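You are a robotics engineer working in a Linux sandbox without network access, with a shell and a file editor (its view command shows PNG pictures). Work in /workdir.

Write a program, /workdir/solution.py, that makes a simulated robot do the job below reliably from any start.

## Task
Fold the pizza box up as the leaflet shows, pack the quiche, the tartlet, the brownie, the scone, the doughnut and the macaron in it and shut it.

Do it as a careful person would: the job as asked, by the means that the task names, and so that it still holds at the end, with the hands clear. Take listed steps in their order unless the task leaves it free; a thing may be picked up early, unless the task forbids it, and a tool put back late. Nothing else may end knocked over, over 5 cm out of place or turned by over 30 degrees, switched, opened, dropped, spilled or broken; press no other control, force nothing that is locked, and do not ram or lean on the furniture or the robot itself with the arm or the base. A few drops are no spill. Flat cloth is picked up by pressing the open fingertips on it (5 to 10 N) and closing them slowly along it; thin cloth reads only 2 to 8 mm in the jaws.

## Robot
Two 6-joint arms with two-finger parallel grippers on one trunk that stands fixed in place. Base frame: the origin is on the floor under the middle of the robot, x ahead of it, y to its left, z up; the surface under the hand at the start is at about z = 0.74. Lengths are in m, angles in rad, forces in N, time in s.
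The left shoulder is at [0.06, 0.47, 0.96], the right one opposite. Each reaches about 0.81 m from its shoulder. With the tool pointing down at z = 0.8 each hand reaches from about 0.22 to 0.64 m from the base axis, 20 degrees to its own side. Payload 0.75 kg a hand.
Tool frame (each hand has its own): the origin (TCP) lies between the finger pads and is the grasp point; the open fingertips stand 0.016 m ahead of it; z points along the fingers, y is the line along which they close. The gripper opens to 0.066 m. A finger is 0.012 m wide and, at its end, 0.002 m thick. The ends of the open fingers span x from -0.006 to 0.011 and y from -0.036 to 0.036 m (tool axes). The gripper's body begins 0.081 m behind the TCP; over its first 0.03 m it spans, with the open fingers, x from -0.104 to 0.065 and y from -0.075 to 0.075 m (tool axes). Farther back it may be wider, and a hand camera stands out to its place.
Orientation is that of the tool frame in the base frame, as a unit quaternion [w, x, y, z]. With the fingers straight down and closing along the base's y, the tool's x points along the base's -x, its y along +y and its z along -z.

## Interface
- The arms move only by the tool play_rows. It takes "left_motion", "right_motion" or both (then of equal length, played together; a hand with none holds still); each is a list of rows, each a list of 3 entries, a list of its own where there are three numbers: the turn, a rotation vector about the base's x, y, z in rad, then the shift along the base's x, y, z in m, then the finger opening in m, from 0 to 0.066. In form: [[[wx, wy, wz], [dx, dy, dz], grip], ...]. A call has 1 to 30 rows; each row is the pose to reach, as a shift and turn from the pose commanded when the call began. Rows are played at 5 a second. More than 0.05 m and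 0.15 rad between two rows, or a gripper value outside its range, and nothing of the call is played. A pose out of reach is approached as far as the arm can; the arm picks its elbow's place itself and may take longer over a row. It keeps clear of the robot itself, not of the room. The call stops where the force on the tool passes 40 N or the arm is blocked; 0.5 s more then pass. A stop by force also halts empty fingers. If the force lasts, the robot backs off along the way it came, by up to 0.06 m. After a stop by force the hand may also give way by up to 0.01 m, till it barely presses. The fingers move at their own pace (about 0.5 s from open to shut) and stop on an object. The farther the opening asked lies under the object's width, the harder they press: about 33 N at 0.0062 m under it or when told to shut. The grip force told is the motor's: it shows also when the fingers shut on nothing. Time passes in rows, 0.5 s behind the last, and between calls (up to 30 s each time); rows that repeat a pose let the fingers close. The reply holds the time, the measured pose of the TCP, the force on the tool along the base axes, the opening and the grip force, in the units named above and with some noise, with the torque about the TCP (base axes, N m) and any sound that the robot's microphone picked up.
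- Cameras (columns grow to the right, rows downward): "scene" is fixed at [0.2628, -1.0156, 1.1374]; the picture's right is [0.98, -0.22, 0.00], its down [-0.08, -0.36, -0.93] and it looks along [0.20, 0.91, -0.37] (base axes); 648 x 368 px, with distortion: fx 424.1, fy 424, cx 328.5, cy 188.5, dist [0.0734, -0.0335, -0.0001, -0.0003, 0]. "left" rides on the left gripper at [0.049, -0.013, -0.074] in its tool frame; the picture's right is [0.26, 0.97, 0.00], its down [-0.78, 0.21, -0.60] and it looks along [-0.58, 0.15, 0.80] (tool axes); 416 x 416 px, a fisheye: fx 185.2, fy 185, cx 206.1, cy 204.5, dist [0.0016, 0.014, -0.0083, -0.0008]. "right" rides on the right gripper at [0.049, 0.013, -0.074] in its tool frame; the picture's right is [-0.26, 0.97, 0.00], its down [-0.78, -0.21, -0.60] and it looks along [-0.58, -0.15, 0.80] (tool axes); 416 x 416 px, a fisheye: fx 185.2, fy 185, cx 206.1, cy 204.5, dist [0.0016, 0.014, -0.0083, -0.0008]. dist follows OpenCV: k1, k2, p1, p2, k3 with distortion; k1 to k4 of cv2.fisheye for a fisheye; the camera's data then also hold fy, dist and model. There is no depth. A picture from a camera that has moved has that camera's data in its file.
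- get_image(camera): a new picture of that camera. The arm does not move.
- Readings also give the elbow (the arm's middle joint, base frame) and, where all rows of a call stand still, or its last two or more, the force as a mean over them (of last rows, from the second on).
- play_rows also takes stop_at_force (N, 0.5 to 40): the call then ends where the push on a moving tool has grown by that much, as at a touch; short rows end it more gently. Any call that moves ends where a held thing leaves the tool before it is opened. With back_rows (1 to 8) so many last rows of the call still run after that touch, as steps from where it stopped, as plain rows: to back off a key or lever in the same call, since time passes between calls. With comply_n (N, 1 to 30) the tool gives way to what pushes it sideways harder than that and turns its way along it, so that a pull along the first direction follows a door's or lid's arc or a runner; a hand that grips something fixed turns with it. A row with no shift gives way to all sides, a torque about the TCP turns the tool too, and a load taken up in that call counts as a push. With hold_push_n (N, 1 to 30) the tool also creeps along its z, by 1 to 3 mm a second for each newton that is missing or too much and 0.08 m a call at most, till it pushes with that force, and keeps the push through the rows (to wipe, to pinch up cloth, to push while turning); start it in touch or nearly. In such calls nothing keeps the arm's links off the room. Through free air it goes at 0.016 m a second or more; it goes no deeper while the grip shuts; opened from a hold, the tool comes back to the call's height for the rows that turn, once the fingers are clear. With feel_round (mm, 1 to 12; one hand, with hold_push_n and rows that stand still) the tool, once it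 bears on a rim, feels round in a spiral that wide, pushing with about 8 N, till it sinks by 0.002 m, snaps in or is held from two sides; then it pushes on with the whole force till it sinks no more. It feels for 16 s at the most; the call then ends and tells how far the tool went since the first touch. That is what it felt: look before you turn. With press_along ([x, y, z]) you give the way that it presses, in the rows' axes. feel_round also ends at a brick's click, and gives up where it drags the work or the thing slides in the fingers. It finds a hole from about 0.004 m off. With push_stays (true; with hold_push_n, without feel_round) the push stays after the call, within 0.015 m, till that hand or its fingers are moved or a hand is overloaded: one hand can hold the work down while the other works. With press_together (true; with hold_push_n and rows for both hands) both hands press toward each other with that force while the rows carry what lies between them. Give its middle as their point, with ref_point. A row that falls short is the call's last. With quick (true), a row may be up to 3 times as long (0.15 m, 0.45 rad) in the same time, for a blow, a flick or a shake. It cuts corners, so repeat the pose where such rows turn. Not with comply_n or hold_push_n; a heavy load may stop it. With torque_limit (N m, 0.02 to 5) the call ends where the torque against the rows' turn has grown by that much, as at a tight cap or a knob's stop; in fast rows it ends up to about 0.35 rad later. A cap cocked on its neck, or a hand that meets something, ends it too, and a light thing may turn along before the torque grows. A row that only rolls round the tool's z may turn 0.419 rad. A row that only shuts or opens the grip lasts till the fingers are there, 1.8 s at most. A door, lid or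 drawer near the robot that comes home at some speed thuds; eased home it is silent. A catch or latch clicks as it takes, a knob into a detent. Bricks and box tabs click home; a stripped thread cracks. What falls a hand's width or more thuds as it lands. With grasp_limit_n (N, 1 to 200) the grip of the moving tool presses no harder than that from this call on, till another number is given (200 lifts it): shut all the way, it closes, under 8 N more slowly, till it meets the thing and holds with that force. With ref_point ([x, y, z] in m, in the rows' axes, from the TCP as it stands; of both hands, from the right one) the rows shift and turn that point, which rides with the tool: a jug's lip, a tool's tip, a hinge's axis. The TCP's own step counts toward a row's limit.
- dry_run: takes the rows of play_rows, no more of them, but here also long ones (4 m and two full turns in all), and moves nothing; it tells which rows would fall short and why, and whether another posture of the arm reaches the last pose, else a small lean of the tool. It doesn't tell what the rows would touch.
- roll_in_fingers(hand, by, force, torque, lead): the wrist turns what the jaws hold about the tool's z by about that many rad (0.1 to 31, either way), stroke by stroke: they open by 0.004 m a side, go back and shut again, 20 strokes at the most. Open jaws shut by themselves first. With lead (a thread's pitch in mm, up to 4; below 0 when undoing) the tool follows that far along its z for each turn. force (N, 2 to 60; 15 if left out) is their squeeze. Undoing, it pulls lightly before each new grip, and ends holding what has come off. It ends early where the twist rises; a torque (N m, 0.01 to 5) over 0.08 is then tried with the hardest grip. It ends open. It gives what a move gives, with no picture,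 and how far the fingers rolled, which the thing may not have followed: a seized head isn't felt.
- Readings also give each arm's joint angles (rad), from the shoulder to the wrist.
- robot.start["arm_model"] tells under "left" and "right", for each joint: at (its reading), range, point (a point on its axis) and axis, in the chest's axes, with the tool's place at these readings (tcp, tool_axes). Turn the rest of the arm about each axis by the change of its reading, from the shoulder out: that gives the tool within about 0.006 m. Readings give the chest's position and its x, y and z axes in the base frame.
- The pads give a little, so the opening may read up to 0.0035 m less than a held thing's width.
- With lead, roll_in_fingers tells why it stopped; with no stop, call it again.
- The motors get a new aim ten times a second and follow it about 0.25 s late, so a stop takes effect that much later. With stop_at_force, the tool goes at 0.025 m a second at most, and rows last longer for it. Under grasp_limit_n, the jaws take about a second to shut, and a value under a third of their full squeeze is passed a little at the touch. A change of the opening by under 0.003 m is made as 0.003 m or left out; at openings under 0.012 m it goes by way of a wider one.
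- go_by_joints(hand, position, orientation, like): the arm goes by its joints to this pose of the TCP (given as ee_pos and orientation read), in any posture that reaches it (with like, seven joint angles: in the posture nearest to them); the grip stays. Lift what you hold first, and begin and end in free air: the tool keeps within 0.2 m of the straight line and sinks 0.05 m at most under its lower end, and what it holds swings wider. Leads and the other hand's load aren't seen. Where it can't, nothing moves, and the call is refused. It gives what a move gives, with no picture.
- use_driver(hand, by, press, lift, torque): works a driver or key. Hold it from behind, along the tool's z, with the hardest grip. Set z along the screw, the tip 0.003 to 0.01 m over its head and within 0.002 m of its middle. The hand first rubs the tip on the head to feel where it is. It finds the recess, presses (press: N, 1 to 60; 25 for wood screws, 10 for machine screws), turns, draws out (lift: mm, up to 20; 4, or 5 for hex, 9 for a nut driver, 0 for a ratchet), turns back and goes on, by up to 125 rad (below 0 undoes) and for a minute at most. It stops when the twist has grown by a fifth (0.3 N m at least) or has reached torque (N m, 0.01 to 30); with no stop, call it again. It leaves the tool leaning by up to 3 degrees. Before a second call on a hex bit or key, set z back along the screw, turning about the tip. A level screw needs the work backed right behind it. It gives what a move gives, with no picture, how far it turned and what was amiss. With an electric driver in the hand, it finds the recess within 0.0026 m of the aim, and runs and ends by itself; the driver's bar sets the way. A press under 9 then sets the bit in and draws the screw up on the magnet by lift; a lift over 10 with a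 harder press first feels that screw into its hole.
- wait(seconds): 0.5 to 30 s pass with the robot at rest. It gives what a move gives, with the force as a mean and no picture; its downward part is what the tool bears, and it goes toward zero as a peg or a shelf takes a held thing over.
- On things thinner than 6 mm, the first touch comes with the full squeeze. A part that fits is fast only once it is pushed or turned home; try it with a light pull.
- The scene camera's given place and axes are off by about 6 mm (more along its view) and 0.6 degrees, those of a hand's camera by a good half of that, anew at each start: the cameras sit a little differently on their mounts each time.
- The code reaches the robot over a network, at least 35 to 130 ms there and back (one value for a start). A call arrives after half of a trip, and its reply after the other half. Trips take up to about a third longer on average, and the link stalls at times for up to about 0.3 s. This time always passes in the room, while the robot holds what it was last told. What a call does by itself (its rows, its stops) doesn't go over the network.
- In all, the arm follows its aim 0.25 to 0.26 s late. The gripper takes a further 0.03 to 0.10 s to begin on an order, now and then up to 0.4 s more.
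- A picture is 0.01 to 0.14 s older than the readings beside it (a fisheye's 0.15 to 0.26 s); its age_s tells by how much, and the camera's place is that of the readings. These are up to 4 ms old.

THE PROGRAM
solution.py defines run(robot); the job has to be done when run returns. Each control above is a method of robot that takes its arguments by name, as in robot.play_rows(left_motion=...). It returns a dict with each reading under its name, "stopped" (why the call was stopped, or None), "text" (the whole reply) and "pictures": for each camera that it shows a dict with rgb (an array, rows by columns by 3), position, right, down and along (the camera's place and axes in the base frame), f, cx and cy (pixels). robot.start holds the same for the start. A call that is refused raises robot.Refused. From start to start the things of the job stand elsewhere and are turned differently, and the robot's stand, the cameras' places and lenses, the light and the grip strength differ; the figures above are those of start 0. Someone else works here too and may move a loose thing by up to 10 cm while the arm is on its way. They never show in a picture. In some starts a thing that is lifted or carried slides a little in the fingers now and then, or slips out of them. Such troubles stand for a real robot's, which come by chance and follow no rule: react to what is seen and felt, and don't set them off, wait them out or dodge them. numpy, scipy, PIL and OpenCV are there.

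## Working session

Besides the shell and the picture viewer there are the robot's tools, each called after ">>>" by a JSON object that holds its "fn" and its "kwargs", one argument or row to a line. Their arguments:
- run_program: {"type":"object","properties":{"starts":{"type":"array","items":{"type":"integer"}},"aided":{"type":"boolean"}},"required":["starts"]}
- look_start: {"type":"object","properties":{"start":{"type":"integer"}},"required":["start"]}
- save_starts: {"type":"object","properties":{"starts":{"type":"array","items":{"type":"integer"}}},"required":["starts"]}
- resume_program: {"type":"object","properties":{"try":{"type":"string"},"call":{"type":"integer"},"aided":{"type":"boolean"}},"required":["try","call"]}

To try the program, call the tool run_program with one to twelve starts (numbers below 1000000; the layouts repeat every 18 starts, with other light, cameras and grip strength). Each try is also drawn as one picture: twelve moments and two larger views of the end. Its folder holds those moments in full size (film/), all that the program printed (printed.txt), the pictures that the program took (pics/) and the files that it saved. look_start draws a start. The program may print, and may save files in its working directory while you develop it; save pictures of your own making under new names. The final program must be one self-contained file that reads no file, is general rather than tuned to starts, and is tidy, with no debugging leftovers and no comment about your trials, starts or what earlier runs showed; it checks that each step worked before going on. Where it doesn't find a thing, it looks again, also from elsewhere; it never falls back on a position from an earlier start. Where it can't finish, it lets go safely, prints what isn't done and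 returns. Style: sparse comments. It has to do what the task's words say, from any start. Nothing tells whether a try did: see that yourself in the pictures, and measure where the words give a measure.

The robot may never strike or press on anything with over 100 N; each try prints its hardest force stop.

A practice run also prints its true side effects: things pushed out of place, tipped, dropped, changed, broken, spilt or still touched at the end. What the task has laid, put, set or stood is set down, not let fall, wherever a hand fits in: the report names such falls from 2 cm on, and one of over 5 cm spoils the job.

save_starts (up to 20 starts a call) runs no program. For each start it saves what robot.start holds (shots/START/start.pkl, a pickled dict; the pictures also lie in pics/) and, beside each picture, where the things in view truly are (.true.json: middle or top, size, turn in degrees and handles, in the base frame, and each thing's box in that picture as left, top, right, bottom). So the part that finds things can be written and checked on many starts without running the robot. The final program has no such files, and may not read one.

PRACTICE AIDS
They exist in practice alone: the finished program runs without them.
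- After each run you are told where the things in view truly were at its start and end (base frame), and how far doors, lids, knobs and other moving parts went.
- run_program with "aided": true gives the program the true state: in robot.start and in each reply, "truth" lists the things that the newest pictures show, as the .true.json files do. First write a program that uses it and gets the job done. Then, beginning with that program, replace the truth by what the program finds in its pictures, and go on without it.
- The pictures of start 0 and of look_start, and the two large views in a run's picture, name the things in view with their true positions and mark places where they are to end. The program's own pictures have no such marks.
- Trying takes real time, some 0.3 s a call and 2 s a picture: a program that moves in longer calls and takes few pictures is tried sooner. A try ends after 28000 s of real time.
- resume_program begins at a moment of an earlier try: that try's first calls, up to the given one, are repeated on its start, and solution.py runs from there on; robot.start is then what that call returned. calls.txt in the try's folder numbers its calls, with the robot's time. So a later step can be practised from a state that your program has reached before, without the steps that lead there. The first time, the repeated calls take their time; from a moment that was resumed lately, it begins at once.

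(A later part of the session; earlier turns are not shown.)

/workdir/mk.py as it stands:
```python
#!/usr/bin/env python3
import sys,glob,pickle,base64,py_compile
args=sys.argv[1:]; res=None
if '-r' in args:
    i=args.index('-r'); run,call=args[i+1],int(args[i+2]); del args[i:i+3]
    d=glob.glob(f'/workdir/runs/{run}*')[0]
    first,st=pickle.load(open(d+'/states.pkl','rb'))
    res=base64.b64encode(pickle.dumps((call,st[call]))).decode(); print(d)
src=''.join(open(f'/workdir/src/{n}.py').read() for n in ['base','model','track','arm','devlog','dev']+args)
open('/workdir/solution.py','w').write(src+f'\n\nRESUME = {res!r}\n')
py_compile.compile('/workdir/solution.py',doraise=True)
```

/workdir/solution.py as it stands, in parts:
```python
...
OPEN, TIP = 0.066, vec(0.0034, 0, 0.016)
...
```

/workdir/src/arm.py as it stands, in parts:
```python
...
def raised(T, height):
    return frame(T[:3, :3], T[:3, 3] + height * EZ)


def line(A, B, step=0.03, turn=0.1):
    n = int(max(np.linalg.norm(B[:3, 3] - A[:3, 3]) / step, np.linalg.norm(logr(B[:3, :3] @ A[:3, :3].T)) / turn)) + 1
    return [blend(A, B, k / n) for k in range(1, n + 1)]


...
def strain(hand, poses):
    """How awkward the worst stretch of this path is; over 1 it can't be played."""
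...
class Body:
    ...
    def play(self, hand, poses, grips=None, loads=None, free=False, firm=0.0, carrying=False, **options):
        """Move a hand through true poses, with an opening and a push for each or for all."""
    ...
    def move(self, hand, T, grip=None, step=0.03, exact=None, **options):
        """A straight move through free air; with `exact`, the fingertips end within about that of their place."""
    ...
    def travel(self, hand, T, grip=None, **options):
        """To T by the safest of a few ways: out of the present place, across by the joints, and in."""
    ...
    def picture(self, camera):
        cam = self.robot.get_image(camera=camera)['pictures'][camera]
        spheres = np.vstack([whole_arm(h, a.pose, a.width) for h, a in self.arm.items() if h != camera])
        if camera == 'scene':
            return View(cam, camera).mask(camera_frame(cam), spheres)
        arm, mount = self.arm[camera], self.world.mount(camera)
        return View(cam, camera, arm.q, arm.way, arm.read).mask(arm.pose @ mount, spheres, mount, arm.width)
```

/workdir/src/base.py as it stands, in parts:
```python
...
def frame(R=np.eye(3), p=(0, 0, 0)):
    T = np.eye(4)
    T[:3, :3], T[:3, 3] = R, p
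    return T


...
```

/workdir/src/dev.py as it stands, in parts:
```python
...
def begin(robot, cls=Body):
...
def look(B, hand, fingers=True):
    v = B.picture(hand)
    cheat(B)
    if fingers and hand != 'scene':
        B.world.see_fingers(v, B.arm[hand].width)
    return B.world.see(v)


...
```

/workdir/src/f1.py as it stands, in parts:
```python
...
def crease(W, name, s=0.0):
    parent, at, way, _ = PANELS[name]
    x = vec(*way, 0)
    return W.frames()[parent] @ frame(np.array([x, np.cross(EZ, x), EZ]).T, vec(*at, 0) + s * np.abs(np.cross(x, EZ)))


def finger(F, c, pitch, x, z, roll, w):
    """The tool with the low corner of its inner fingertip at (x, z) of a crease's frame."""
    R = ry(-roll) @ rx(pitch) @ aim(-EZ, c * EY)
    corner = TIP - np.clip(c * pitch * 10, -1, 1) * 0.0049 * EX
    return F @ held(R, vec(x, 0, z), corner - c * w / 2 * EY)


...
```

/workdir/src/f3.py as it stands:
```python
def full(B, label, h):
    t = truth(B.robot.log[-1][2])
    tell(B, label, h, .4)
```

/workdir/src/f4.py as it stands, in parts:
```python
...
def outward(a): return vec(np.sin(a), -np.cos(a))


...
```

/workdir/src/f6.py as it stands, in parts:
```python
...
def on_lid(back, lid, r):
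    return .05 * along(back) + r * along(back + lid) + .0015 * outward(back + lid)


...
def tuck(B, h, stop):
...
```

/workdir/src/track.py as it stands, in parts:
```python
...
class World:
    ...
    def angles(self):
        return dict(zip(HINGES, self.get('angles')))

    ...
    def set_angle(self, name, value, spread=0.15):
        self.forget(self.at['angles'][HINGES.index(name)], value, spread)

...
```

```bash
cd /workdir; cat src/f5.py src/f6.py src/e22.py src/e23.py; for e in 24 25 26 27 28 29 30; do echo "--- e$e"; cat src/e$e.py; done
```

```text
class Fold:
    """One fingertip holds the card down inside a crease while the other bends the panel beyond it."""

    def __init__(self, B, name, hand, c, pitch, s):
        self.B, self.W, self.name, self.hand, self.c, self.pitch, self.s = B, B.world, name, hand, c, pitch, s
        self.L, self.floor = LENGTH[name.strip('+-')], 0.0
        self.update()

    def update(self):
        self.F, self.t0 = crease(self.W, self.name, self.s), total(self.W, self.name)

    def at(self, a, z, roll, w):
        return finger(self.F, self.c, self.pitch, -a, z + self.floor, roll, w)

    def bear(self, a, states, force, grips=None, z=CARD / 2, **options):
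        """Play (roll, opening) states with the inner fingertip pressing; then take its height as the card's."""
        arm = self.B.arm[self.hand]
        poses = [self.at(a, z, *k) for k in states]
        tips = [TIP - self.c * w / 2 * EY for _, w in states]
        loads = [wrench(T, -f * EZ, p) for T, f, p in zip(poses, np.broadcast_to(force, len(poses)), tips)]
        ok = self.B.play(self.hand, poses, [w for _, w in states] if grips is None else grips, loads, **options)
        self.floor = np.clip(self.floor + apply(arm.pose, TIP - self.c * arm.width / 2 * EY)[2] - apply(poses[-1], tips[-1])[2], -.005, .005)
        arm.wanted = arm.q
        return ok

    def inside(self):
        """How far the inner fingertip is from the crease."""
        arm = self.B.arm[self.hand]
        return -apply(inv(self.F) @ arm.pose, TIP - self.c * arm.width / 2 * EY)[0]

    def plan(self, want):
        """The inner fingertip's distance from the crease, the angle that can be reached, and (roll, opening) by angle."""
        L, t0 = self.L, self.t0
        a = min(.0605 - L * np.cos(t0), .028 if self.name == 'top' else L + .004)
        top = min(.87, np.arcsin(min(1, .026 / a)))
        def edge(t): return vec(a, -CARD / 2) + L * along(t) + .0015 * outward(t)
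        up = edge(t0)[1] + (.0025 if t0 < FLAT else 0)
        ts = np.linspace(t0, np.pi, 80)
        stuck = np.maximum.accumulate([np.arctan2(e[1], e[0]) - np.arcsin(min(1, up / np.linalg.norm(e))) for e in map(edge, np.minimum(ts, 2.0))])
        def state(t):
            roll = min(max(np.interp(t, ts, stuck), .65 * (t - t0 - .6)), top)
            w = edge(t) @ along(roll) if t - roll < np.pi / 2 else (.0015 + a * np.sin(t)) / np.sin(t - roll)
            return roll, min(OPEN, w + .004 * (self.name == 'top') * min(1, t / 2))
        locked = ts[(stuck > top) & (ts - top < 1.05)]
        return a, min(want, *locked, top + np.arccos(max(-1, (.003 - a * np.cos(top)) / L))), state

    def path(self, want):
        a, end, state = self.plan(want)
        return [self.at(a, .06, 0, OPEN)] + [self.at(a, 0, *state(t)) for t in np.linspace(self.t0, end, 6)]

    def catch(self, a, w, press):
        """Find the roll at which the outer fingertip skims the table, and shut on the card's edge."""
        B, arm, roll = self.B, self.B.arm[self.hand], -.045
        for _ in range(3):
            w0 = min(OPEN, w + .005)
            B.move(self.hand, self.at(a, .009, roll, w0), w0, exact=.0015)
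            self.bear(a, [(roll, w0)] * 3, [1, 4, 6]); tell(B, f'touch {self.floor * 1e3:.1f}', self.hand)
            self.bear(a, [(roll, x) for x in (w0, w0, w + .002, w, w)], press, [w0] + [w - .009] * 4, grasp_limit_n=6)
            tell(B, f'close {roll:.3f} (w{w * 1e3:.0f}) a{self.inside() * 1e3:.0f}', self.hand)
            if arm.squeeze > 3 and arm.width > w - .005:
                return roll
            roll += .015 if self.inside() < a - .0025 else -.015
            self.bear(a, [(roll, x) for x in np.linspace(arm.width + .003, w0, 3)], [6, 3, 0])
            B.move(self.hand, self.at(a, .03, roll, w0)); look(B, self.hand)
            self.update()

    def bend(self, want, hold=0):
        B, h, arm = self.B, self.hand, self.B.arm[self.hand]
        B.travel(h, self.at(self.plan(want)[0], .035 + .03 * np.sin(self.t0), 0, OPEN), OPEN); look(B, h)
        self.update()
        a, end, state = self.plan(want)
        t0, w = self.t0, state(self.t0)[1]
        press = 22
        if t0 < FLAT:
            roll = self.catch(a, w, press)
            below = 0 if roll is None else roll - state(t0)[0]
        else:
            B.move(h, self.at(a, .008, 0, OPEN), exact=.0015)
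            self.bear(a, [(0, OPEN)] * 3, [1, 4, 6]); tell(B, f'touch a={a:.3f} {self.floor * 1e3:.1f}', h)
            self.bear(a, [(0, x) for x in (OPEN, w + .002, w)], press, [OPEN, w, w - .005], grasp_limit_n=6)
            roll, below = 0, 0
        last = t0
        while roll is not None and last < end - .01 and arm.width > state(last)[1] - .009:
            ts = np.linspace(last, min(end, last + .55), 7)[1:]
            states = [(r + below, x) for r, x in map(state, ts)]
            slip = ts[0] - states[0][0] > .95
            self.bear(a, states, press, [x - (.002 if slip else .008) for _, x in states], grasp_limit_n=8.5 if ts[-1] < 1.6 else 20)
            last = ts[-1]; tell(B, f'bend {np.degrees(last):.0f} r{states[-1][0]:.2f} (w{states[-1][1] * 1e3:.0f}) a{self.inside() * 1e3:.0f}', h)
        if hold:
            B.take(B.robot.wait(seconds=hold)); tell(B, f'held {hold}', h)
        a, roll = self.inside(), max(0, state(last)[0])
        ws = np.linspace(min(OPEN, arm.width + .004), OPEN, 8)
        states = list(zip(np.linspace(roll, roll * (last < 1.6), 8), ws))
        self.bear(a, states, np.linspace(9, 3, 8))
        roll = states[-1][0]
        top = self.at(a + .006 * roll, .025, roll, OPEN)
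        B.play(h, [self.at(a, z, roll, OPEN) for z in (.003, .008)] + [top] + line(top, self.at(a, .07, 0, OPEN)), OPEN, free=True)
        n = look(B, h); tell(B, f'off {n[0]}/{n[1]}')


FLAT = .1


def best_fold(B, name, hands, want):
    options = [Fold(B, name, *k) for k in itertools.product(hands, (-1, 1), np.arange(-.6, .61, .15), SPOTS[name.strip('+-')])]
    def cost(f):
        poses = [raised(T, -.015) for T in f.path(want)]
        return strain(f.hand, poses) + abs(f.pitch) * (8 if f.t0 < FLAT else .7) + 3 * abs(f.s) + .05 * abs(ik(f.hand, poses[0])[5])
    f = min(options, key=cost)
    print('fold', name, f.hand, f.c, round(f.pitch, 2), f.s, round(cost(f), 2))
    return f


def on_wall(W, z, c, lean, v=.097):
    R = rx(lean) @ aim(-EZ, c * EY)
    return W.box @ held(R, vec(0, v, z), TIP - .0049 * EX * np.clip(R[2, 0] * 8, -1, 1))


def hold_wall(B, h, lean, force=12):
    W = B.world
    c = min((-1, 1), key=lambda c: strain(h, [on_wall(W, z, c, lean) for z in (.09, .05)]))
    print('wall', c, strain(h, [on_wall(W, z, c, lean) for z in (.09, .05)]))
    B.travel(h, on_wall(W, .09, c, lean), OPEN); look(B, h)
    B.move(h, on_wall(W, .06, c, lean), exact=.0015)
    T = on_wall(W, .051, c, lean)
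    B.play(h, [T] * 4, OPEN, [wrench(T, -f * EZ) for f in np.linspace(2, force, 4)]); full(B, 'wall', h)


def on_lid(back, lid, r):
    return .05 * along(back) + r * along(back + lid) + .0015 * outward(back + lid)


def lift_lid(B, h):
    W, arm = B.world, B.arm[h]
    def at(k, c, pitch, out=0):
        back, lid = W.angles['back'] + k * (1.05 - W.angles['back']), W.angles['lid'] + k * (.25 - W.angles['lid'])
        a = back + lid + W.angles['flap']
        return finger(crease(W, 'back'), c, pitch, *(on_lid(back, lid, .1935) - .0015 * outward(back + lid) + (.018 + out) * along(a)), a - np.pi / 2, 0)
    how = min(itertools.product((-1, 1), np.arange(-.6, .61, .15)), key=lambda k: strain(h, [at(0, *k, .05), at(0, *k), at(.5, *k), at(1, *k)]) + abs(k[1]))
    print('lift', how, strain(h, [at(0, *how, .05), at(0, *how), at(.5, *how), at(1, *how)]))
    B.travel(h, at(0, *how, .05)); look(B, h)
    B.move(h, at(0, *how), exact=.003)
    B.play(h, [arm.goal] * 8, 0.0, grasp_limit_n=12); full(B, 'gripped', h)
    for a in (0, .5):
        B.play(h, [at(k, *how) for k in np.linspace(a, a + .5, 8)[1:]]); full(B, 'lifted', h)
    B.play(h, [at(k, *how) for k in np.linspace(1, .2, 10)[1:]])
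    B.play(h, [arm.goal] * 3 + [at(.2, *how, o) for o in (.02, .04, .06)], .04, free=True)
    W.set_angle('back', .2); W.set_angle('lid', 0, .03); look(B, h); full(B, 'off', h); look(B, 'scene'); full(B, 'off', h)


def lid_push(W, total, r, c, pitch):
    lid = max(min(.2, total - .25), 0, total - 1.57)
    tilt = np.interp(total, [.1, .4, 1.6, 2.2, 3], [.95, .85, .15, .15, 0])
    tip = on_lid(total - lid, lid, r)
    tip[1] = max(tip[1], .004)
    return finger(crease(W, 'back'), c, pitch, *(tip - OPEN * along(-tilt)), -tilt, OPEN)


def swing(B, h):
    W, arm = B.world, B.arm[h]
    t0 = W.angles['back'] + W.angles['lid']
    print('lid rests', t0)
    if t0 < .06: return
    ts = np.linspace(t0 - .07, 2.15, 9)
    def path(k): return [lid_push(W, t, .175, *k) for t in ts]
    how = min(itertools.product((-1, 1), np.arange(-.6, .61, .15)), key=lambda k: strain(h, path(k)) + 2 * abs(k[1]))
    B.how = how
    print('swing', how, strain(h, path(how)))
    B.travel(h, raised(lid_push(W, ts[0], .26, *how), .03), OPEN); look(B, h)
    B.move(h, lid_push(W, ts[0], .22, *how), exact=.003)
    B.move(h, lid_push(W, ts[0], .175, *how)); full(B, 'under', h)
    marks = [ts[0], .9, 1.7, 2.15]
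    for a, b in zip(marks, marks[1:]):
        if not B.play(h, [lid_push(W, t, .175, *how) for t in np.linspace(a, b, 10)[1:]], firm=.5): return
        B.picture(h); full(B, f'lid {np.degrees(b):.0f}', h)
        if B.miss(h) > .015: return


def let_go(B, h, how):
    W = B.world
    B.take(B.robot.wait(seconds=5))
    B.play(h, [lid_push(W, t, r, *how) for t, r in np.r_[np.linspace((2.15, .175), (1.45, .18), 9)[1:], np.linspace((1.45, .18), (1.3, .25), 5)[1:]]], free=True)
    W.set_angle('back', 1.0); W.set_angle('lid', .2); look(B, h); full(B, 'off', h); print(np.degrees([W.angles['back'], W.angles['lid'], W.angles['flap']]))


def clamp(B, h):
    W, arm = B.world, B.arm[h]
    b0, l0 = W.angles['back'], W.angles['lid']
    def at(total, c, pitch, out=0):
        lid = max(l0, total - 1.57)
        tilt = np.interp(total, [1, 1.6, 2.6], [1.05, .75, .65])
        return finger(crease(W, 'back'), c, pitch, *(on_lid(total - lid, lid, .06) + (out + .001) * outward(total)), -tilt, OPEN)
    def path(k): return [at(b0 + l0, *k, .05)] + [at(t, *k) for t in np.linspace(b0 + l0, 2.7, 6)]
    how = min(itertools.product((-1, 1), np.arange(-.6, .61, .15)), key=lambda k: strain(h, path(k)) + 2 * abs(k[1]))
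    print('clamp', how, strain(h, path(how)))
    B.travel(h, at(b0 + l0, *how, .06), OPEN); look(B, h); print(np.degrees([W.angles['back'], W.angles['lid'], W.angles['flap']]))
    b0, l0 = W.angles['back'], W.angles['lid']
    if b0 < .6: raise Trouble('fell')
    B.move(h, at(b0 + l0, *how, .005), exact=.003)
    marks = [b0 + l0, 1.8, 2.2, 2.5, 2.7]
    for a, b in zip(marks, marks[1:]):
        if not B.play(h, [at(t, *how) for t in np.linspace(a, b, 8)[1:]], firm=.6): return
        B.picture(h); full(B, f'lid {np.degrees(b):.0f}', h)
        if b == 2.5:
            L = B.arm['left']
            B.play('left', [raised(L.goal, .003)] + line(L.goal, frame(p=(0, .06, .06)) @ L.goal), free=True)
    W.set_angle('back', 1.55, .05); W.set_angle('lid', 1.1, .08)


def tuck(B, h, stop):
    W, arm = B.world, B.arm[h]
    def at(rho, rise, tilt, c, pitch):
        tip = .05 * along(W.angles['back']) + rho * along(np.pi - rise)
        return finger(crease(W, 'back'), c, pitch, *tip, -tilt + 2 * tilt, OPEN)
    def start():
        s, d = .195 + .021 * np.cos(W.angles['flap']), .021 * np.sin(W.angles['flap'])
        return np.hypot(s, d), np.pi - W.angles['back'] - W.angles['lid'] - np.arctan2(d, s)
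    def path(k):
        rho, rise = start()
        return [at(rho + .03, rise, .5, *k), at(.187, rise, .5, *k), at(.187, .02, .65, *k), at(.215, .02, 0, *k)]
    how = min(itertools.product((-1, 1), np.arange(-.6, .61, .15)), key=lambda k: strain(h, path(k)) + abs(k[1]))
    print('tuck', how, strain(h, path(how)))
    if strain(h, path(how)) > 1.5: return
    B.travel(h, raised(path(how)[0], .03), OPEN); look(B, h); print(np.degrees([W.angles['back'], W.angles['lid'], W.angles['flap']]))
    rho, rise = start()
    if rise > .6: raise Trouble('open')
    B.move(h, at(rho + .008, rise, .5, *how), exact=.002); full(B, 'before', h)
    def go(label, states, force):
        P = [at(*k, *how) for k in states]
        way = [unit(apply(crease(W, 'back'), vec(0, 0, .05)) - T[:3, 3]) for T in P]
        B.play(h, P, OPEN, [wrench(T, f * d, TIP - how[0] * OPEN / 2 * EY) for T, f, d in zip(P, np.broadcast_to(force, len(P)), way)], firm=.5)
        B.picture(h); full(B, label, [h, stop])
    go('in', np.linspace((rho + .004, rise, .5), (.187, rise - .03, .5), 7), np.linspace(0, 7, 7))
    go('down', np.linspace((.187, rise - .03, .5), (.187, .16, .6), 8)[1:], 7)
    go('down', np.linspace((.187, .16, .6), (.187, .02, .65), 5)[1:], 7)
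    go('roll', np.linspace((.187, .02, .65), (.21, .03, .1), 8)[1:], np.linspace(6, 0, 7))
    T = at(.218, 0, .03, *how)
    B.play(h, line(arm.goal, T, .004) + [T] * 2, OPEN, wrench(T, -8 * EZ, TIP + how[0] * OPEN / 2 * EY)); full(B, 'press', h)
    B.play(h, line(T, raised(T, .1), .01), free=True); B.picture(h); full(B, 'off', h)
    B.move(stop, B.arm[stop].goal @ frame(p=(0, 0, -.1)))
    B.picture('scene')
    B.take(B.robot.wait(seconds=30)); full(B, 'later', h)


def where(B, h):
    arm = B.arm[h]
    F = inv(crease(B.world, 'front'))
    tips = sorted((apply(F @ arm.pose, TIP + s * arm.width / 2 * EY)[[0, 2]] * 1e3).round(1).tolist() for s in (-1, 1))
    return f'A{tips[0]} B{tips[1]}'


def job(robot):
    B = begin(robot); W = B.world; h = 'left'; arm = B.arm[h]
    how = (-1, -.6, 0)
    print(where(B, h))
    def go(label, states, firm=.5, grips=None):
        P, ws, loads = zip(*[straddle(W, *k, *how) for k in states])
        B.play(h, P, ws if grips is None else grips, loads, firm=firm, grasp_limit_n=200); full(B, f'{label} {where(B, h)}', h)
    for t, y, z, w in ((.3, .003, .022, .03), (.1, .003, .022, .033), (-.12, .005, .024, .034)):
        go(f'turn {t}', [jaws((y, z), t, w=w)] * 3, .01)
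    for w in (.028, .022, .016, .008):
        go(f'close {w}', [jaws((.005, .024), -.12, w=max(w, .013))] * 3, .01, w)
    for t in (-.06, 0, .06, .12, 0):
        go(f'roll {t}', [jaws((.0015 + .03 * max(0, -t), .024), t, w=arm.width)] * 3, .01, 0.0)
    B.play(h, [arm.goal] * 3, arm.width + .006); full(B, 'ease', h)
    B.play(h, [arm.goal] * 3, OPEN); full(B, 'open', h)
    B.move(h, raised(arm.goal, .06))
    look(B, h); full(B, 'off', h)


def job(robot):
    B = begin(robot); W = B.world; h = 'left'; arm = B.arm[h]
    def at(z, c, lean, pitch=0, s=0):
        R = ry(pitch) @ rx(lean) @ aim(-EZ, c * EY)
        return W.box @ held(R, vec(s, .096, z), TIP - .0049 * EX * np.clip(R[2, 0] * 8, -1, 1))
    c, lean = min(itertools.product((-1, 1), np.arange(-.6, .61, .1)), key=lambda k: strain(h, [at(.09, *k), at(.05, *k)]) + abs(k[1]))
    print(c, lean)
    B.travel(h, at(.09, c, lean), OPEN); look(B, h)
    B.move(h, at(.06, c, lean), exact=.0015); full(B, 'near', h)
    T = at(.052, c, lean)
    for f in (3, 8, 13, 18, 23, 28):
        B.play(h, [T] * 3, OPEN, wrench(T, -f * EZ)); full(B, f'down {f}', h)
    B.play(h, [raised(arm.goal, .004)] + line(arm.goal, raised(arm.goal, .06)), free=True)
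    look(B, h); full(B, 'off', h)
--- e24


def job(robot):
    B = begin(robot); W = B.world
    for name in ('wing+', 'wing-', 'flap'):
        for k in range(5):
            t = total(W, name)
            if t > 1.45: break
            want = .8 if t < FLAT else 2.0 if t < .7 else 3.1
            best_fold(B, name, ['right'], want).bend(want)
            if truth(robot.log[-1][2])['pizza box']['centre'][2] > .75: return
    B.travel('right', parking('right'))
    B.picture('scene')
--- e25


def job(robot):
    B = begin(robot); W = B.world
    for name in ('wing+',):
        for k in range(5):
            t = total(W, name)
            if t > 1.45: break
            want = .72 if t < FLAT else 2.0 if t < .7 else 3.1
            best_fold(B, name, ['right'], want).bend(want)
            if truth(robot.log[-1][2])['pizza box']['centre'][2] > .75: return
    pin(B, 'left', (0, .03))
    swing(B, 'right')
--- e26


def job(robot):
    B = begin(robot); W = B.world
    place(B, 'right', .42, -.13, 0, 'side+')
    for name in ('wing+',):
        for k in range(3):
            t = total(W, name)
            if t > 1.5: break
            want = .72 if t < FLAT else 2.0 if t < .6 else 3.1
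            best_fold(B, name, ['right'], want).bend(want)
            if truth(robot.log[-1][2])['pizza box']['centre'][2] > .75: return
    if total(W, 'wing+') < 1.45: return
    hold_wall(B, 'left', -.6)
    lift_lid(B, 'right')
    swing(B, 'right')
--- e27


def job(robot):
    B = begin(robot); W = B.world
    lift_lid(B, 'right')
    swing(B, 'right')
--- e28


def job(robot):
    B = begin(robot); W = B.world; h = 'right'; arm = B.arm[h]
    T = arm.goal
    for wait in (10, 30, 120):
        B.play(h, [T] * 3, loads=wrench(T, -4 * EZ))
        for _ in range(max(1, wait // 30)): B.take(B.robot.wait(seconds=min(30, wait)))
        full(B, f'held {wait}', h)
        ts = np.linspace(3.14, 2.5, 14)
        P = [lid_push(W, t, .175, -1, 0) for t in ts]
        D = T @ inv(P[0])
        B.play(h, [D @ p for p in P]); B.picture(h); full(B, 'up', h)
        B.take(B.robot.wait(seconds=10)); full(B, 'later', h)
        B.play(h, [D @ p for p in P[::-1]])
    B.move(h, raised(T, .15))
--- e29


def job(robot):
    B = begin(robot); W = B.world; h = 'right'; arm = B.arm[h]
    def at(t, up=0):
        x, z = .033 * along(t) - .004 * outward(t)
        return finger(crease(W, 'flap'), -1, 0, x, z + up, 0, 0)
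    c = min((-1, 1), key=lambda c: strain(h, [finger(crease(W, 'flap'), c, 0, 0, .03, 0, 0)]))
    at = lambda t, up=0: finger(crease(W, 'flap'), c, 0, *(.033 * along(t) - .004 * outward(t) + (0, up)), 0, 0)
    B.travel(h, at(2.2, .06), 0.0); look(B, h, False)
    B.move(h, at(2.2))
    for end in (.9, .6, .3):
        B.play(h, [at(t) for t in np.linspace(2.0, end, 12)]); full(B, 'unbend', h)
        B.play(h, [at(t) for t in np.linspace(end, 2.0, 12)]); look(B, h, False); full(B, 'rest', h)
        if W.angles['flap'] < 1.4: break
    B.move(h, at(2.0, .06))
    lift_lid(B, 'right')
    swing(B, 'right')
    back_up(B, 'right')
    tuck(B, 'left', 'right')
--- e30


def job(robot):
    B = begin(robot); W = B.world
    let_go(B, 'right', (-1, 0))
    clamp(B, 'right')
    tuck(B, 'left', 'right')
```

```bash
cd /workdir; for r in 047 048 049; do echo == $r; tail -n 22 runs/$r*/printed.txt; done; cat t7.py lib.py
```

```text
== 047
swing (-1, np.float64(1.1102230246251565e-16)) 1.2544773056514347
609 under: fe-=90 r(-1,1,0) w66 g0 F(-0,-1,1)
611 lid 52: lid=6 r(2,-0,4) w66 g0 F(0,-0,-2)
613 lid 97: lid=11 box(430,-118,744,-13,t1) r(0,-0,-0) w66 g0 F(-3,-3,-0)
615 lid 120: lid=28 r(0,-1,2) w66 g0 F(-4,-4,-0)
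618 lid 143: lid=45 box(437,-89,741,-13,t0) r(1,0,2) w66 g0 F(-4,-4,0)
620 lid 163: lid=69 r(-0,0,2) w66 g0 F(-3,-5,-1)
623 off: lid=41 box(443,-77,741,-13,t0) r(1,-2,0) w66 g0 F(4,3,-0)
[  0.0413  68.7667 163.2286]
stopped: stopped in row 6 (right hand): the arm was blocked (hand on something outside); the commanded pose is now the measured one
stopped: stopped in row 10 (right hand): the arm was blocked (hand on something outside); the commanded pose is now the measured one
628 stop: be+=90 be-=90 w-=93 back=1 lid=59 flap=172 box(315,-52,745,39,t2) r(0,0,0) w66 g0 F(2,-0,2)
tuck (-1, np.float64(1.1102230246251565e-16)) 3.8501460732259667
[  0.2295  60.3215 172.0281]
635 before: top=81 lid=59 l(26,147,-32) w66 g0 F(0,-0,-0)
637 in: l(22,148,-26) w66 g0 F(-0,-2,0) r(-0,-1,0) w66 g0 F(2,-0,2)
639 down: l(3,-19,8) w66 g0 F(0,0,1) r(-0,-1,1) w66 g0 F(2,0,2)
641 down: l(2,-13,6) w66 g0 F(2,-1,2) r(-0,-1,1) w66 g0 F(3,0,2)
643 roll: lid=57 l(-1,3,-5) w66 g0 F(-1,4,2) r(-0,-1,1) w66 g0 F(2,-0,1)
644 press: inner=98 lid=57 l(-0,-2,-1) w65 g0 F(0,-1,7)
646 off: lid=56 l(0,-1,-2) w66 g0 F(0,1,-2)
649 later: lid=39 flap=109 box(324,-103,766,51,t15) l(-0,-4,7) w66 g0 F(0,-1,-1)
== 048
618 off: s+=89 s-=89 fe-=90 front=90 top=81 inner=98 lid=10 flap=78 box(431,-118,742,-13,t0) r(-1,-1,4) w66 g0 F(2,1,1)
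[60.1459 10.9512 77.8512]
clamp (-1, np.float64(1.1102230246251565e-16)) 0.1312567137819336
[ 61.2347   4.1823 102.2   ]
624 lid 103: be+=90 be-=90 r(1,-0,-0) w66 g0 F(-2,-0,1)
626 lid 126: r(-1,0,-1) w66 g0 F(-1,-1,1)
628 lid 143: r(-0,1,-0) w66 g0 F(-2,-1,1)
631 lid 155: r(1,0,1) w66 g0 F(-1,-1,1)
tuck (1, np.float64(0.4500000000000003)) 0.6683285062219768
[ -0.0608  61.442  102.2   ]
637 before: lid=8 l(-89,151,-38) w66 g0 F(1,-3,-1)
639 in: l(-78,154,-37) w66 g0 F(-1,3,-0) r(1,2,1) w66 g0 F(-1,-1,1)
641 down: l(-28,-74,95) w66 g0 F(-2,-9,23) r(-8,2,-12) w66 g0 F(4,6,-18)
643 down: l(-29,-79,111) w66 g1 F(-9,-10,36) r(-11,-0,-20) w66 g0 F(8,11,-30)
stopped: stopped in row 2 (left hand): the force on the tool passed its limit at 45 N (the readings are from after the stop) (hand on the other arm); the commanded pose is now the measured one
645 roll: l(0,0,0) w66 g0 F(-1,1,-0) r(-14,-0,-25) w66 g0 F(1,1,-1)
stopped: None row 9 (row 9: joint 2 at its end (1 is at the shoulder); short by 0.004 m and 0.017 rad)
647 press: l(0,0,0) w66 g0 F(-11,-2,32)
stopped: None row 1 (row 1: joint 2 at its end (1 is at the shoulder); short by 0.033 m and 0.07 rad)
649 off: l(0,0,0) w66 g0 F(-8,-14,35)
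stopped: stopped in row 1 (left hand): the force on the tool passed its limit at 40 N (the readings are from after the stop) (hand on the other arm); the commanded pose is now the measured one
652 later: l(-0,-0,4) w66 g0 F(-1,3,0)
== 049
[57.1787  2.6795 98.4   ]
624 lid 103: be+=90 be-=90 r(1,0,-0) w66 g0 F(-2,-2,0)
626 lid 126: r(0,-0,1) w66 g0 F(-2,-1,1)
628 lid 143: r(1,0,-1) w66 g0 F(-1,-1,2)
631 lid 155: r(0,0,1) w66 g0 F(-2,-1,1)
tuck (1, np.float64(0.4500000000000003)) 0.6542737019347822
[-0.5689 59.9769 98.4   ]
Traceback (most recent call last):
  File "solution.py", line 935, in run
    job(robot)
    ~~~^^^^^^^
  File "solution.py", line 1483, in job
    tuck(B, 'left', 'right')
    ~~~~^^^^^^^^^^^^^^^^^^^^
  File "solution.py", line 1460, in tuck
    if rise > .6: raise Trouble('open')
                  ^^^^^^^^^^^^^^^^^^^^^
<run_path>.Trouble: open
import sys
from dv import *
L=load(sys.argv[1]); first=pickle.load(open(glob.glob(f'runs/{int(sys.argv[1]):03d}*/states.pkl')[0],'rb'))[0]
S=[s for s in shots(L) if len(sys.argv)<3 or str(s['i']+first) in sys.argv[2:]]
print([(s['i']+first,s['cam']) for s in shots(L)])
if len(sys.argv)>2: sheet([s['pic']['rgb'] for s in S],min(3,len(S)),labels=[s['i']+first for s in S])
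from dv import *
import types,time
def build(*mods):
    src=''.join(open(f'/workdir/src/{n}.py').read() for n in ('base','model','track','arm','devlog','dev')+mods)
    m=types.ModuleType('sol'); m.RESUME=None; exec(compile(src,'sol','exec'),m.__dict__); return m
def views(m,run,st=None):
    d=glob.glob(f'/workdir/runs/{int(run):03d}_start{"*" if st is None else st}')[0]
    L=pickle.load(open(d+'/log.pkl','rb')); first,S=pickle.load(open(d+'/states.pkl','rb'))
    for s in shots(L):
        n=s['i']+first
        if n not in S: continue
        a=pickle.loads(S[n]); W=m.World(); vars(W).update(a['world'])
        if s['cam']=='scene': v=m.View(s['pic'],'scene')
        else:
            k=a['arm'][s['cam']]; v=m.View(s['pic'],s['cam'],k['q'],k['way'],k['read'])
        sp=np.vstack([m.whole_arm(h,W.tool(h,k['q'],k['way'],k['read']),k['width']) for h,k in a['arm'].items() if h!=s['cam']])
        v.mask(W.camera(v),sp,*(() if s['cam']=='scene' else (W.mount(s['cam']),a['arm'][s['cam']]['width'])))
        yield n,W,v,{k:np.radians(s['truth']['pizza box '+t]['now']) for k,t in m.TRUE.items() if 'pizza box '+t in s['truth']},a,s
```

```bash
cd /workdir; python3 t7.py 49 ; ls runs/049*; cat runs/049*/printed.txt | head -5; python3 t7.py 49 617 621 623 625 628 630 634
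```

```text
[(618, 'right'), (621, 'right'), (624, 'right'), (626, 'right'), (628, 'right'), (631, 'right'), (635, 'left')]
calls.txt
film
film.png
log.pkl
pics
printed.txt
solution.py
states.pkl
618 off: s+=89 s-=89 fe-=90 front=90 top=81 inner=98 lid=10 flap=78 box(431,-118,741,-13,t0) r(-1,-0,4) w66 g0 F(2,1,1)
[55.032  14.8375 77.9126]
clamp (-1, np.float64(1.1102230246251565e-16)) 0.028949511817122464
[57.1787  2.6795 98.4   ]
624 lid 103: be+=90 be-=90 r(1,0,-0) w66 g0 F(-2,-2,0)
[(618, 'right'), (621, 'right'), (624, 'right'), (626, 'right'), (628, 'right'), (631, 'right'), (635, 'left')]
```

```bash
cd /workdir; python3 t7.py 49 618 621 624 626 631 635
```

```text
[(618, 'right'), (621, 'right'), (624, 'right'), (626, 'right'), (628, 'right'), (631, 'right'), (635, 'left')]
```

View /workdir/v/a.png

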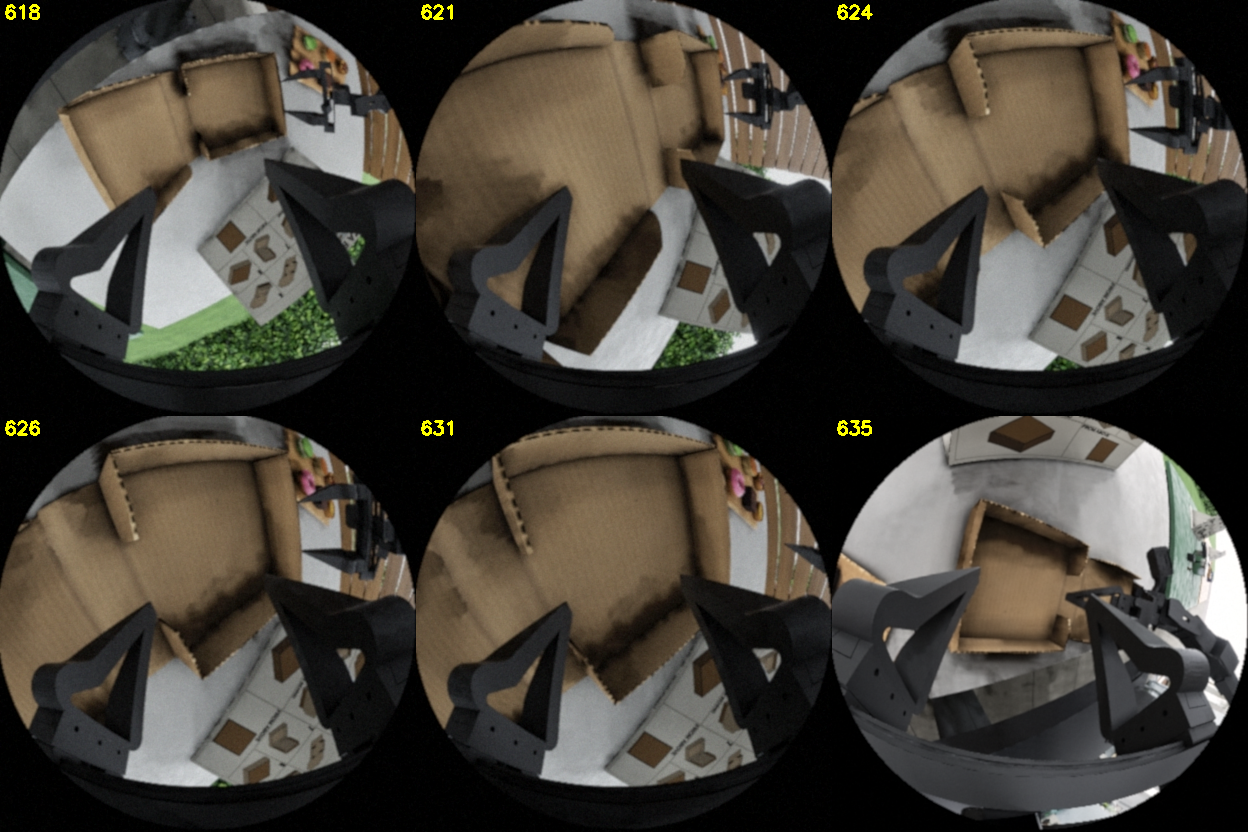

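```bash
cd /workdir; cat >> src/f6.py <<'EOF'


def stroke(B, h):
    W, arm = B.world, B.arm[h]
    t0 = W.angles['back'] + W.angles['lid']
    def at(t, c, pitch, r=None):
        lid = max(min(.2, t - .25), 0, t - 1.57)
        tilt = np.interp(t, [t0, .5, 1.2, 1.9, 2.6], [.88, 1.05, 1.0, .75, .65])
        r = r or np.interp(t, [t0, .5, 1.2, 1.9], [.178, .165, .15, .06])
        w = np.interp(t, [1.1, 1.8], [0, OPEN])
        tip = on_lid(t - lid, lid, r) + .001 * outward(t)
        tip[1] = max(tip[1], .005)
        return finger(crease(W, 'back'), c, pitch, *tip, -tilt, w), w
    ts = np.linspace(t0 - .15, 2.7, 12)
    def path(k): return [at(t, *k)[0] for t in ts]
    how = min(itertools.product((-1, 1), np.arange(-.6, .61, .15)), key=lambda k: strain(h, path(k)) + 2 * abs(k[1]))
    print('stroke', t0, how, strain(h, path(how)))
    B.travel(h, raised(at(ts[0], *how, .25)[0], .03), 0.0); look(B, h, False)
    B.move(h, at(ts[0], *how, .215)[0], exact=.003)
    B.move(h, at(ts[0], *how)[0]); full(B, 'under', h)
    marks = [ts[0], .6, 1.2, 1.9, 2.2, 2.5, 2.7]
    for a, b in zip(marks, marks[1:]):
        P, ws = zip(*[at(t, *how) for t in np.linspace(a, b, 9)[1:]])
        if not B.play(h, P, ws, firm=.5): return
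        B.picture('left'); full(B, f'lid {np.degrees(b):.0f}', h)
        if b == 2.5:
            L = B.arm['left']
            B.play('left', [raised(L.goal, .003)] + line(L.goal, frame(p=(0, .06, .06)) @ L.goal), free=True)
    W.set_angle('back', 1.55, .05); W.set_angle('lid', 1.1, .08)
EOF
cat > src/e31.py <<'EOF'


def job(robot):
    B = begin(robot); W = B.world
    stroke(B, 'right')
    tuck(B, 'left', 'right')
EOF
./mk.py f1 f2 f3 f4 f5 f6 e31 -r 047 603
```

```text
/workdir/runs/047_start15
```

>>> {"fn": "resume_program", "kwargs": {
  "try": "047_start15",
  "call": 603,
  "aided": true
}}

```text
start 15: the program ran to its end; ended at 944 s after 39 calls; force stops 0; side effects: tartbox lid is still touched; tartbox flap is still touched; picture: runs/050_start15/film.png
truly, at the start (base frame, m): pizza box middle [0.385, -0.156, 0.741], turned -178.0 degrees; quiche middle [0.52, 0.246, 0.759], turned 143.0 degrees; pizza box inside top [0.385, -0.158, 0.743], turned -178.0 degrees; tartlet middle [0.454, 0.294, 0.759], turned 143.0 degrees; brownie middle [0.471, 0.18, 0.76], turned 143.0 degrees; scone middle [0.405, 0.229, 0.763], turned 143.0 degrees; doughnut middle [0.422, 0.114, 0.761], turned 143.0 degrees; macaron middle [0.356, 0.163, 0.761], turned 143.0 degrees; pastry board middle [0.438, 0.204, 0.745], turned 143.0 degrees; pizza box right front ear middle [0.26, -0.033, 0.741], turned to -0.0 degrees (shut 90.0, open 0.0); pizza box right side middle [0.263, -0.16, 0.741], turned to 0.0 degrees (shut 90.0, open 0.0); pizza box front wall middle [0.381, -0.03, 0.741], turned to -0.0 degrees (shut 90.0, open 0.0); pizza box inner wall middle [0.379, 0.027, 0.741], turned to 0.0 degrees (shut 90.0, open 0.0); pizza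 box wall top middle [0.38, -0.001, 0.741], turned to -0.0 degrees (shut 90.0, open 0.0); pizza box right back ear middle [0.267, -0.286, 0.741], turned to 0.0 degrees (shut 90.0, open 0.0); pizza box left front ear middle [0.503, -0.026, 0.741], turned to -0.0 degrees (shut 90.0, open 0.0)
truly, at the end (base frame, m): pizza box middle [0.446, -0.051, 0.746], turned 167.0 degrees; quiche middle [0.52, 0.249, 0.759], turned 143.0 degrees; tartlet middle [0.454, 0.298, 0.759], turned 143.0 degrees; brownie middle [0.471, 0.183, 0.76], turned 143.0 degrees; macaron middle [0.357, 0.166, 0.761], turned 143.0 degrees; pizza box lid flap middle [0.455, -0.016, 0.934], turned to 96.3 degrees (shut 90.0, open 0.0); pizza box lid middle [0.437, -0.09, 0.875], turned to 40.8 degrees (shut 90.0, open 0.0); pizza box right lid wing middle [0.353, -0.053, 0.865], turned to 94.7 degrees (shut 90.0, open 0.0); pizza box wall top middle [0.469, 0.047, 0.792], turned to 80.9 degrees (shut 90.0, open 0.0); pizza box back wall middle [0.422, -0.15, 0.776], turned to 86.5 degrees (shut 90.0, open 0.0); pizza box inner wall middle [0.468, 0.042, 0.769], turned to 98.2 degrees (shut 90.0, open 0.0); pizza box right side middle [0.352, -0.027, 0.772], turned to 88.7 degrees (shut 90.0, open 0.0); pizza box front wall middle [0.47, 0.049, 0.767], turned to 89.5 degrees (shut 90.0, open 0.0); pizza box left side middle [0.541, -0.072, 0.771], turned to 88.7 degrees (shut 90.0, open 0.0); pastry board middle [0.438, 0.208, 0.745], turned 143.0 degrees; leaflet middle [0.777, -0.165, 0.873], turned -71.0 degrees
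truly, parts that move: pizza box right front ear turns from 90 (shut) to 0 (open) degrees: -0 at the start, -0 to -0 on the way, -0 at the end; pizza box right side turns from 90 (shut) to 0 (open) degrees: 0 at the start, 0 to 88.8 on the way, 88.7 at the end; pizza box front wall turns from 90 (shut) to 0 (open) degrees: -0 at the start, -0 to 90.4 on the way, 89.5 at the end; pizza box inner wall turns from 90 (shut) to 0 (open) degrees: 0 at the start, 0 to 98.2 on the way, 98.2 at the end; pizza box wall top turns from 90 (shut) to 0 (open) degrees: -0 at the start, -0 to 80.9 on the way, 80.9 at the end; pizza box right back ear turns from 90 (shut) to 0 (open) degrees: 0 at the start, 0 to 96 on the way, 90 at the end; pizza box left front ear turns from 90 (shut) to 0 (open) degrees: -0 at the start, -0 to -0 on the way, -0 at the end; pizza box left lid wing turns from 90 (shut) to 0 (open) degrees: 87.8 at the start, 87.8 to 87.8 on the way, 87.8 at the end
stroke 0.19234392402067152 (-1, np.float64(1.1102230246251565e-16)) 0
609 under: s+=89 s-=89 w+=88 w-=95 front=90 top=81 inner=98 lid=-2 flap=77 box(430,-118,741,-13,t0) r(-0,0,1) w0 g9 F(1,-1,-2)
611 lid 34: lid=3 r(1,-1,0) w0 g8 F(1,-1,-2)
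613 lid 69: lid=10 r(2,-1,2) w10 g0 F(-1,-1,-1)
615 lid 109: be+=90 be-=90 back=90 lid=14 r(2,-3,-1) w65 g0 F(-2,-4,1)
617 lid 126: lid=34 r(2,-1,-0) w65 g0 F(-2,-3,1)
619 lid 143: lid=51 r(2,-1,0) w65 g0 F(-2,-4,1)
622 lid 155: lid=59 box(429,-112,741,-13,t0) r(-0,2,2) w66 g0 F(-2,-1,2)
tuck (1, np.float64(0.4500000000000003)) 0.7831393051315454
[90.531  59.5528 77.7401]
628 before: l(1,-1,2) w66 g0 F(2,-3,-0)
630 in: lid=61 flap=121 l(-7,-4,-6) w66 g0 F(-2,6,1) r(0,3,2) w66 g0 F(-1,-0,1)
632 down: flap=96 l(-11,-14,2) w66 g0 F(1,-2,1) r(0,3,2) w66 g0 F(-1,-1,2)
634 down: lid=70 box(432,-111,741,-12,t0) l(-5,-8,4) w66 g0 F(-0,-0,2) r(0,3,2) w66 g0 F(-1,-0,1)
636 roll: be+=91 be-=91 lid=52 flap=93 box(440,-109,741,-13,t0) l(4,-34,64) w66 g1 F(-9,10,23) r(2,5,8) w66 g1 F(-7,-8,15)
637 press: be+=96 be-=96 lid=50 l(4,-44,78) w66 g1 F(-8,11,31)
639 off: be+=90 be-=90 back=89 lid=41 flap=96 box(444,-51,742,-14,t0) l(-5,-6,1) w66 g0 F(-0,-0,-2)
642 later: back=86 box(446,-51,746,-13,t2) l(-3,-6,9) w66 g0 F(-1,-1,-1)
```

```bash
cd /workdir; python3 t7.py 50 622 626 630 632 634 636
```

```text
[(607, 'right'), (611, 'left'), (613, 'left'), (615, 'left'), (617, 'left'), (619, 'left'), (622, 'left'), (625, 'left'), (630, 'left'), (632, 'left'), (634, 'left'), (636, 'left'), (639, 'left'), (641, 'scene')]
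```

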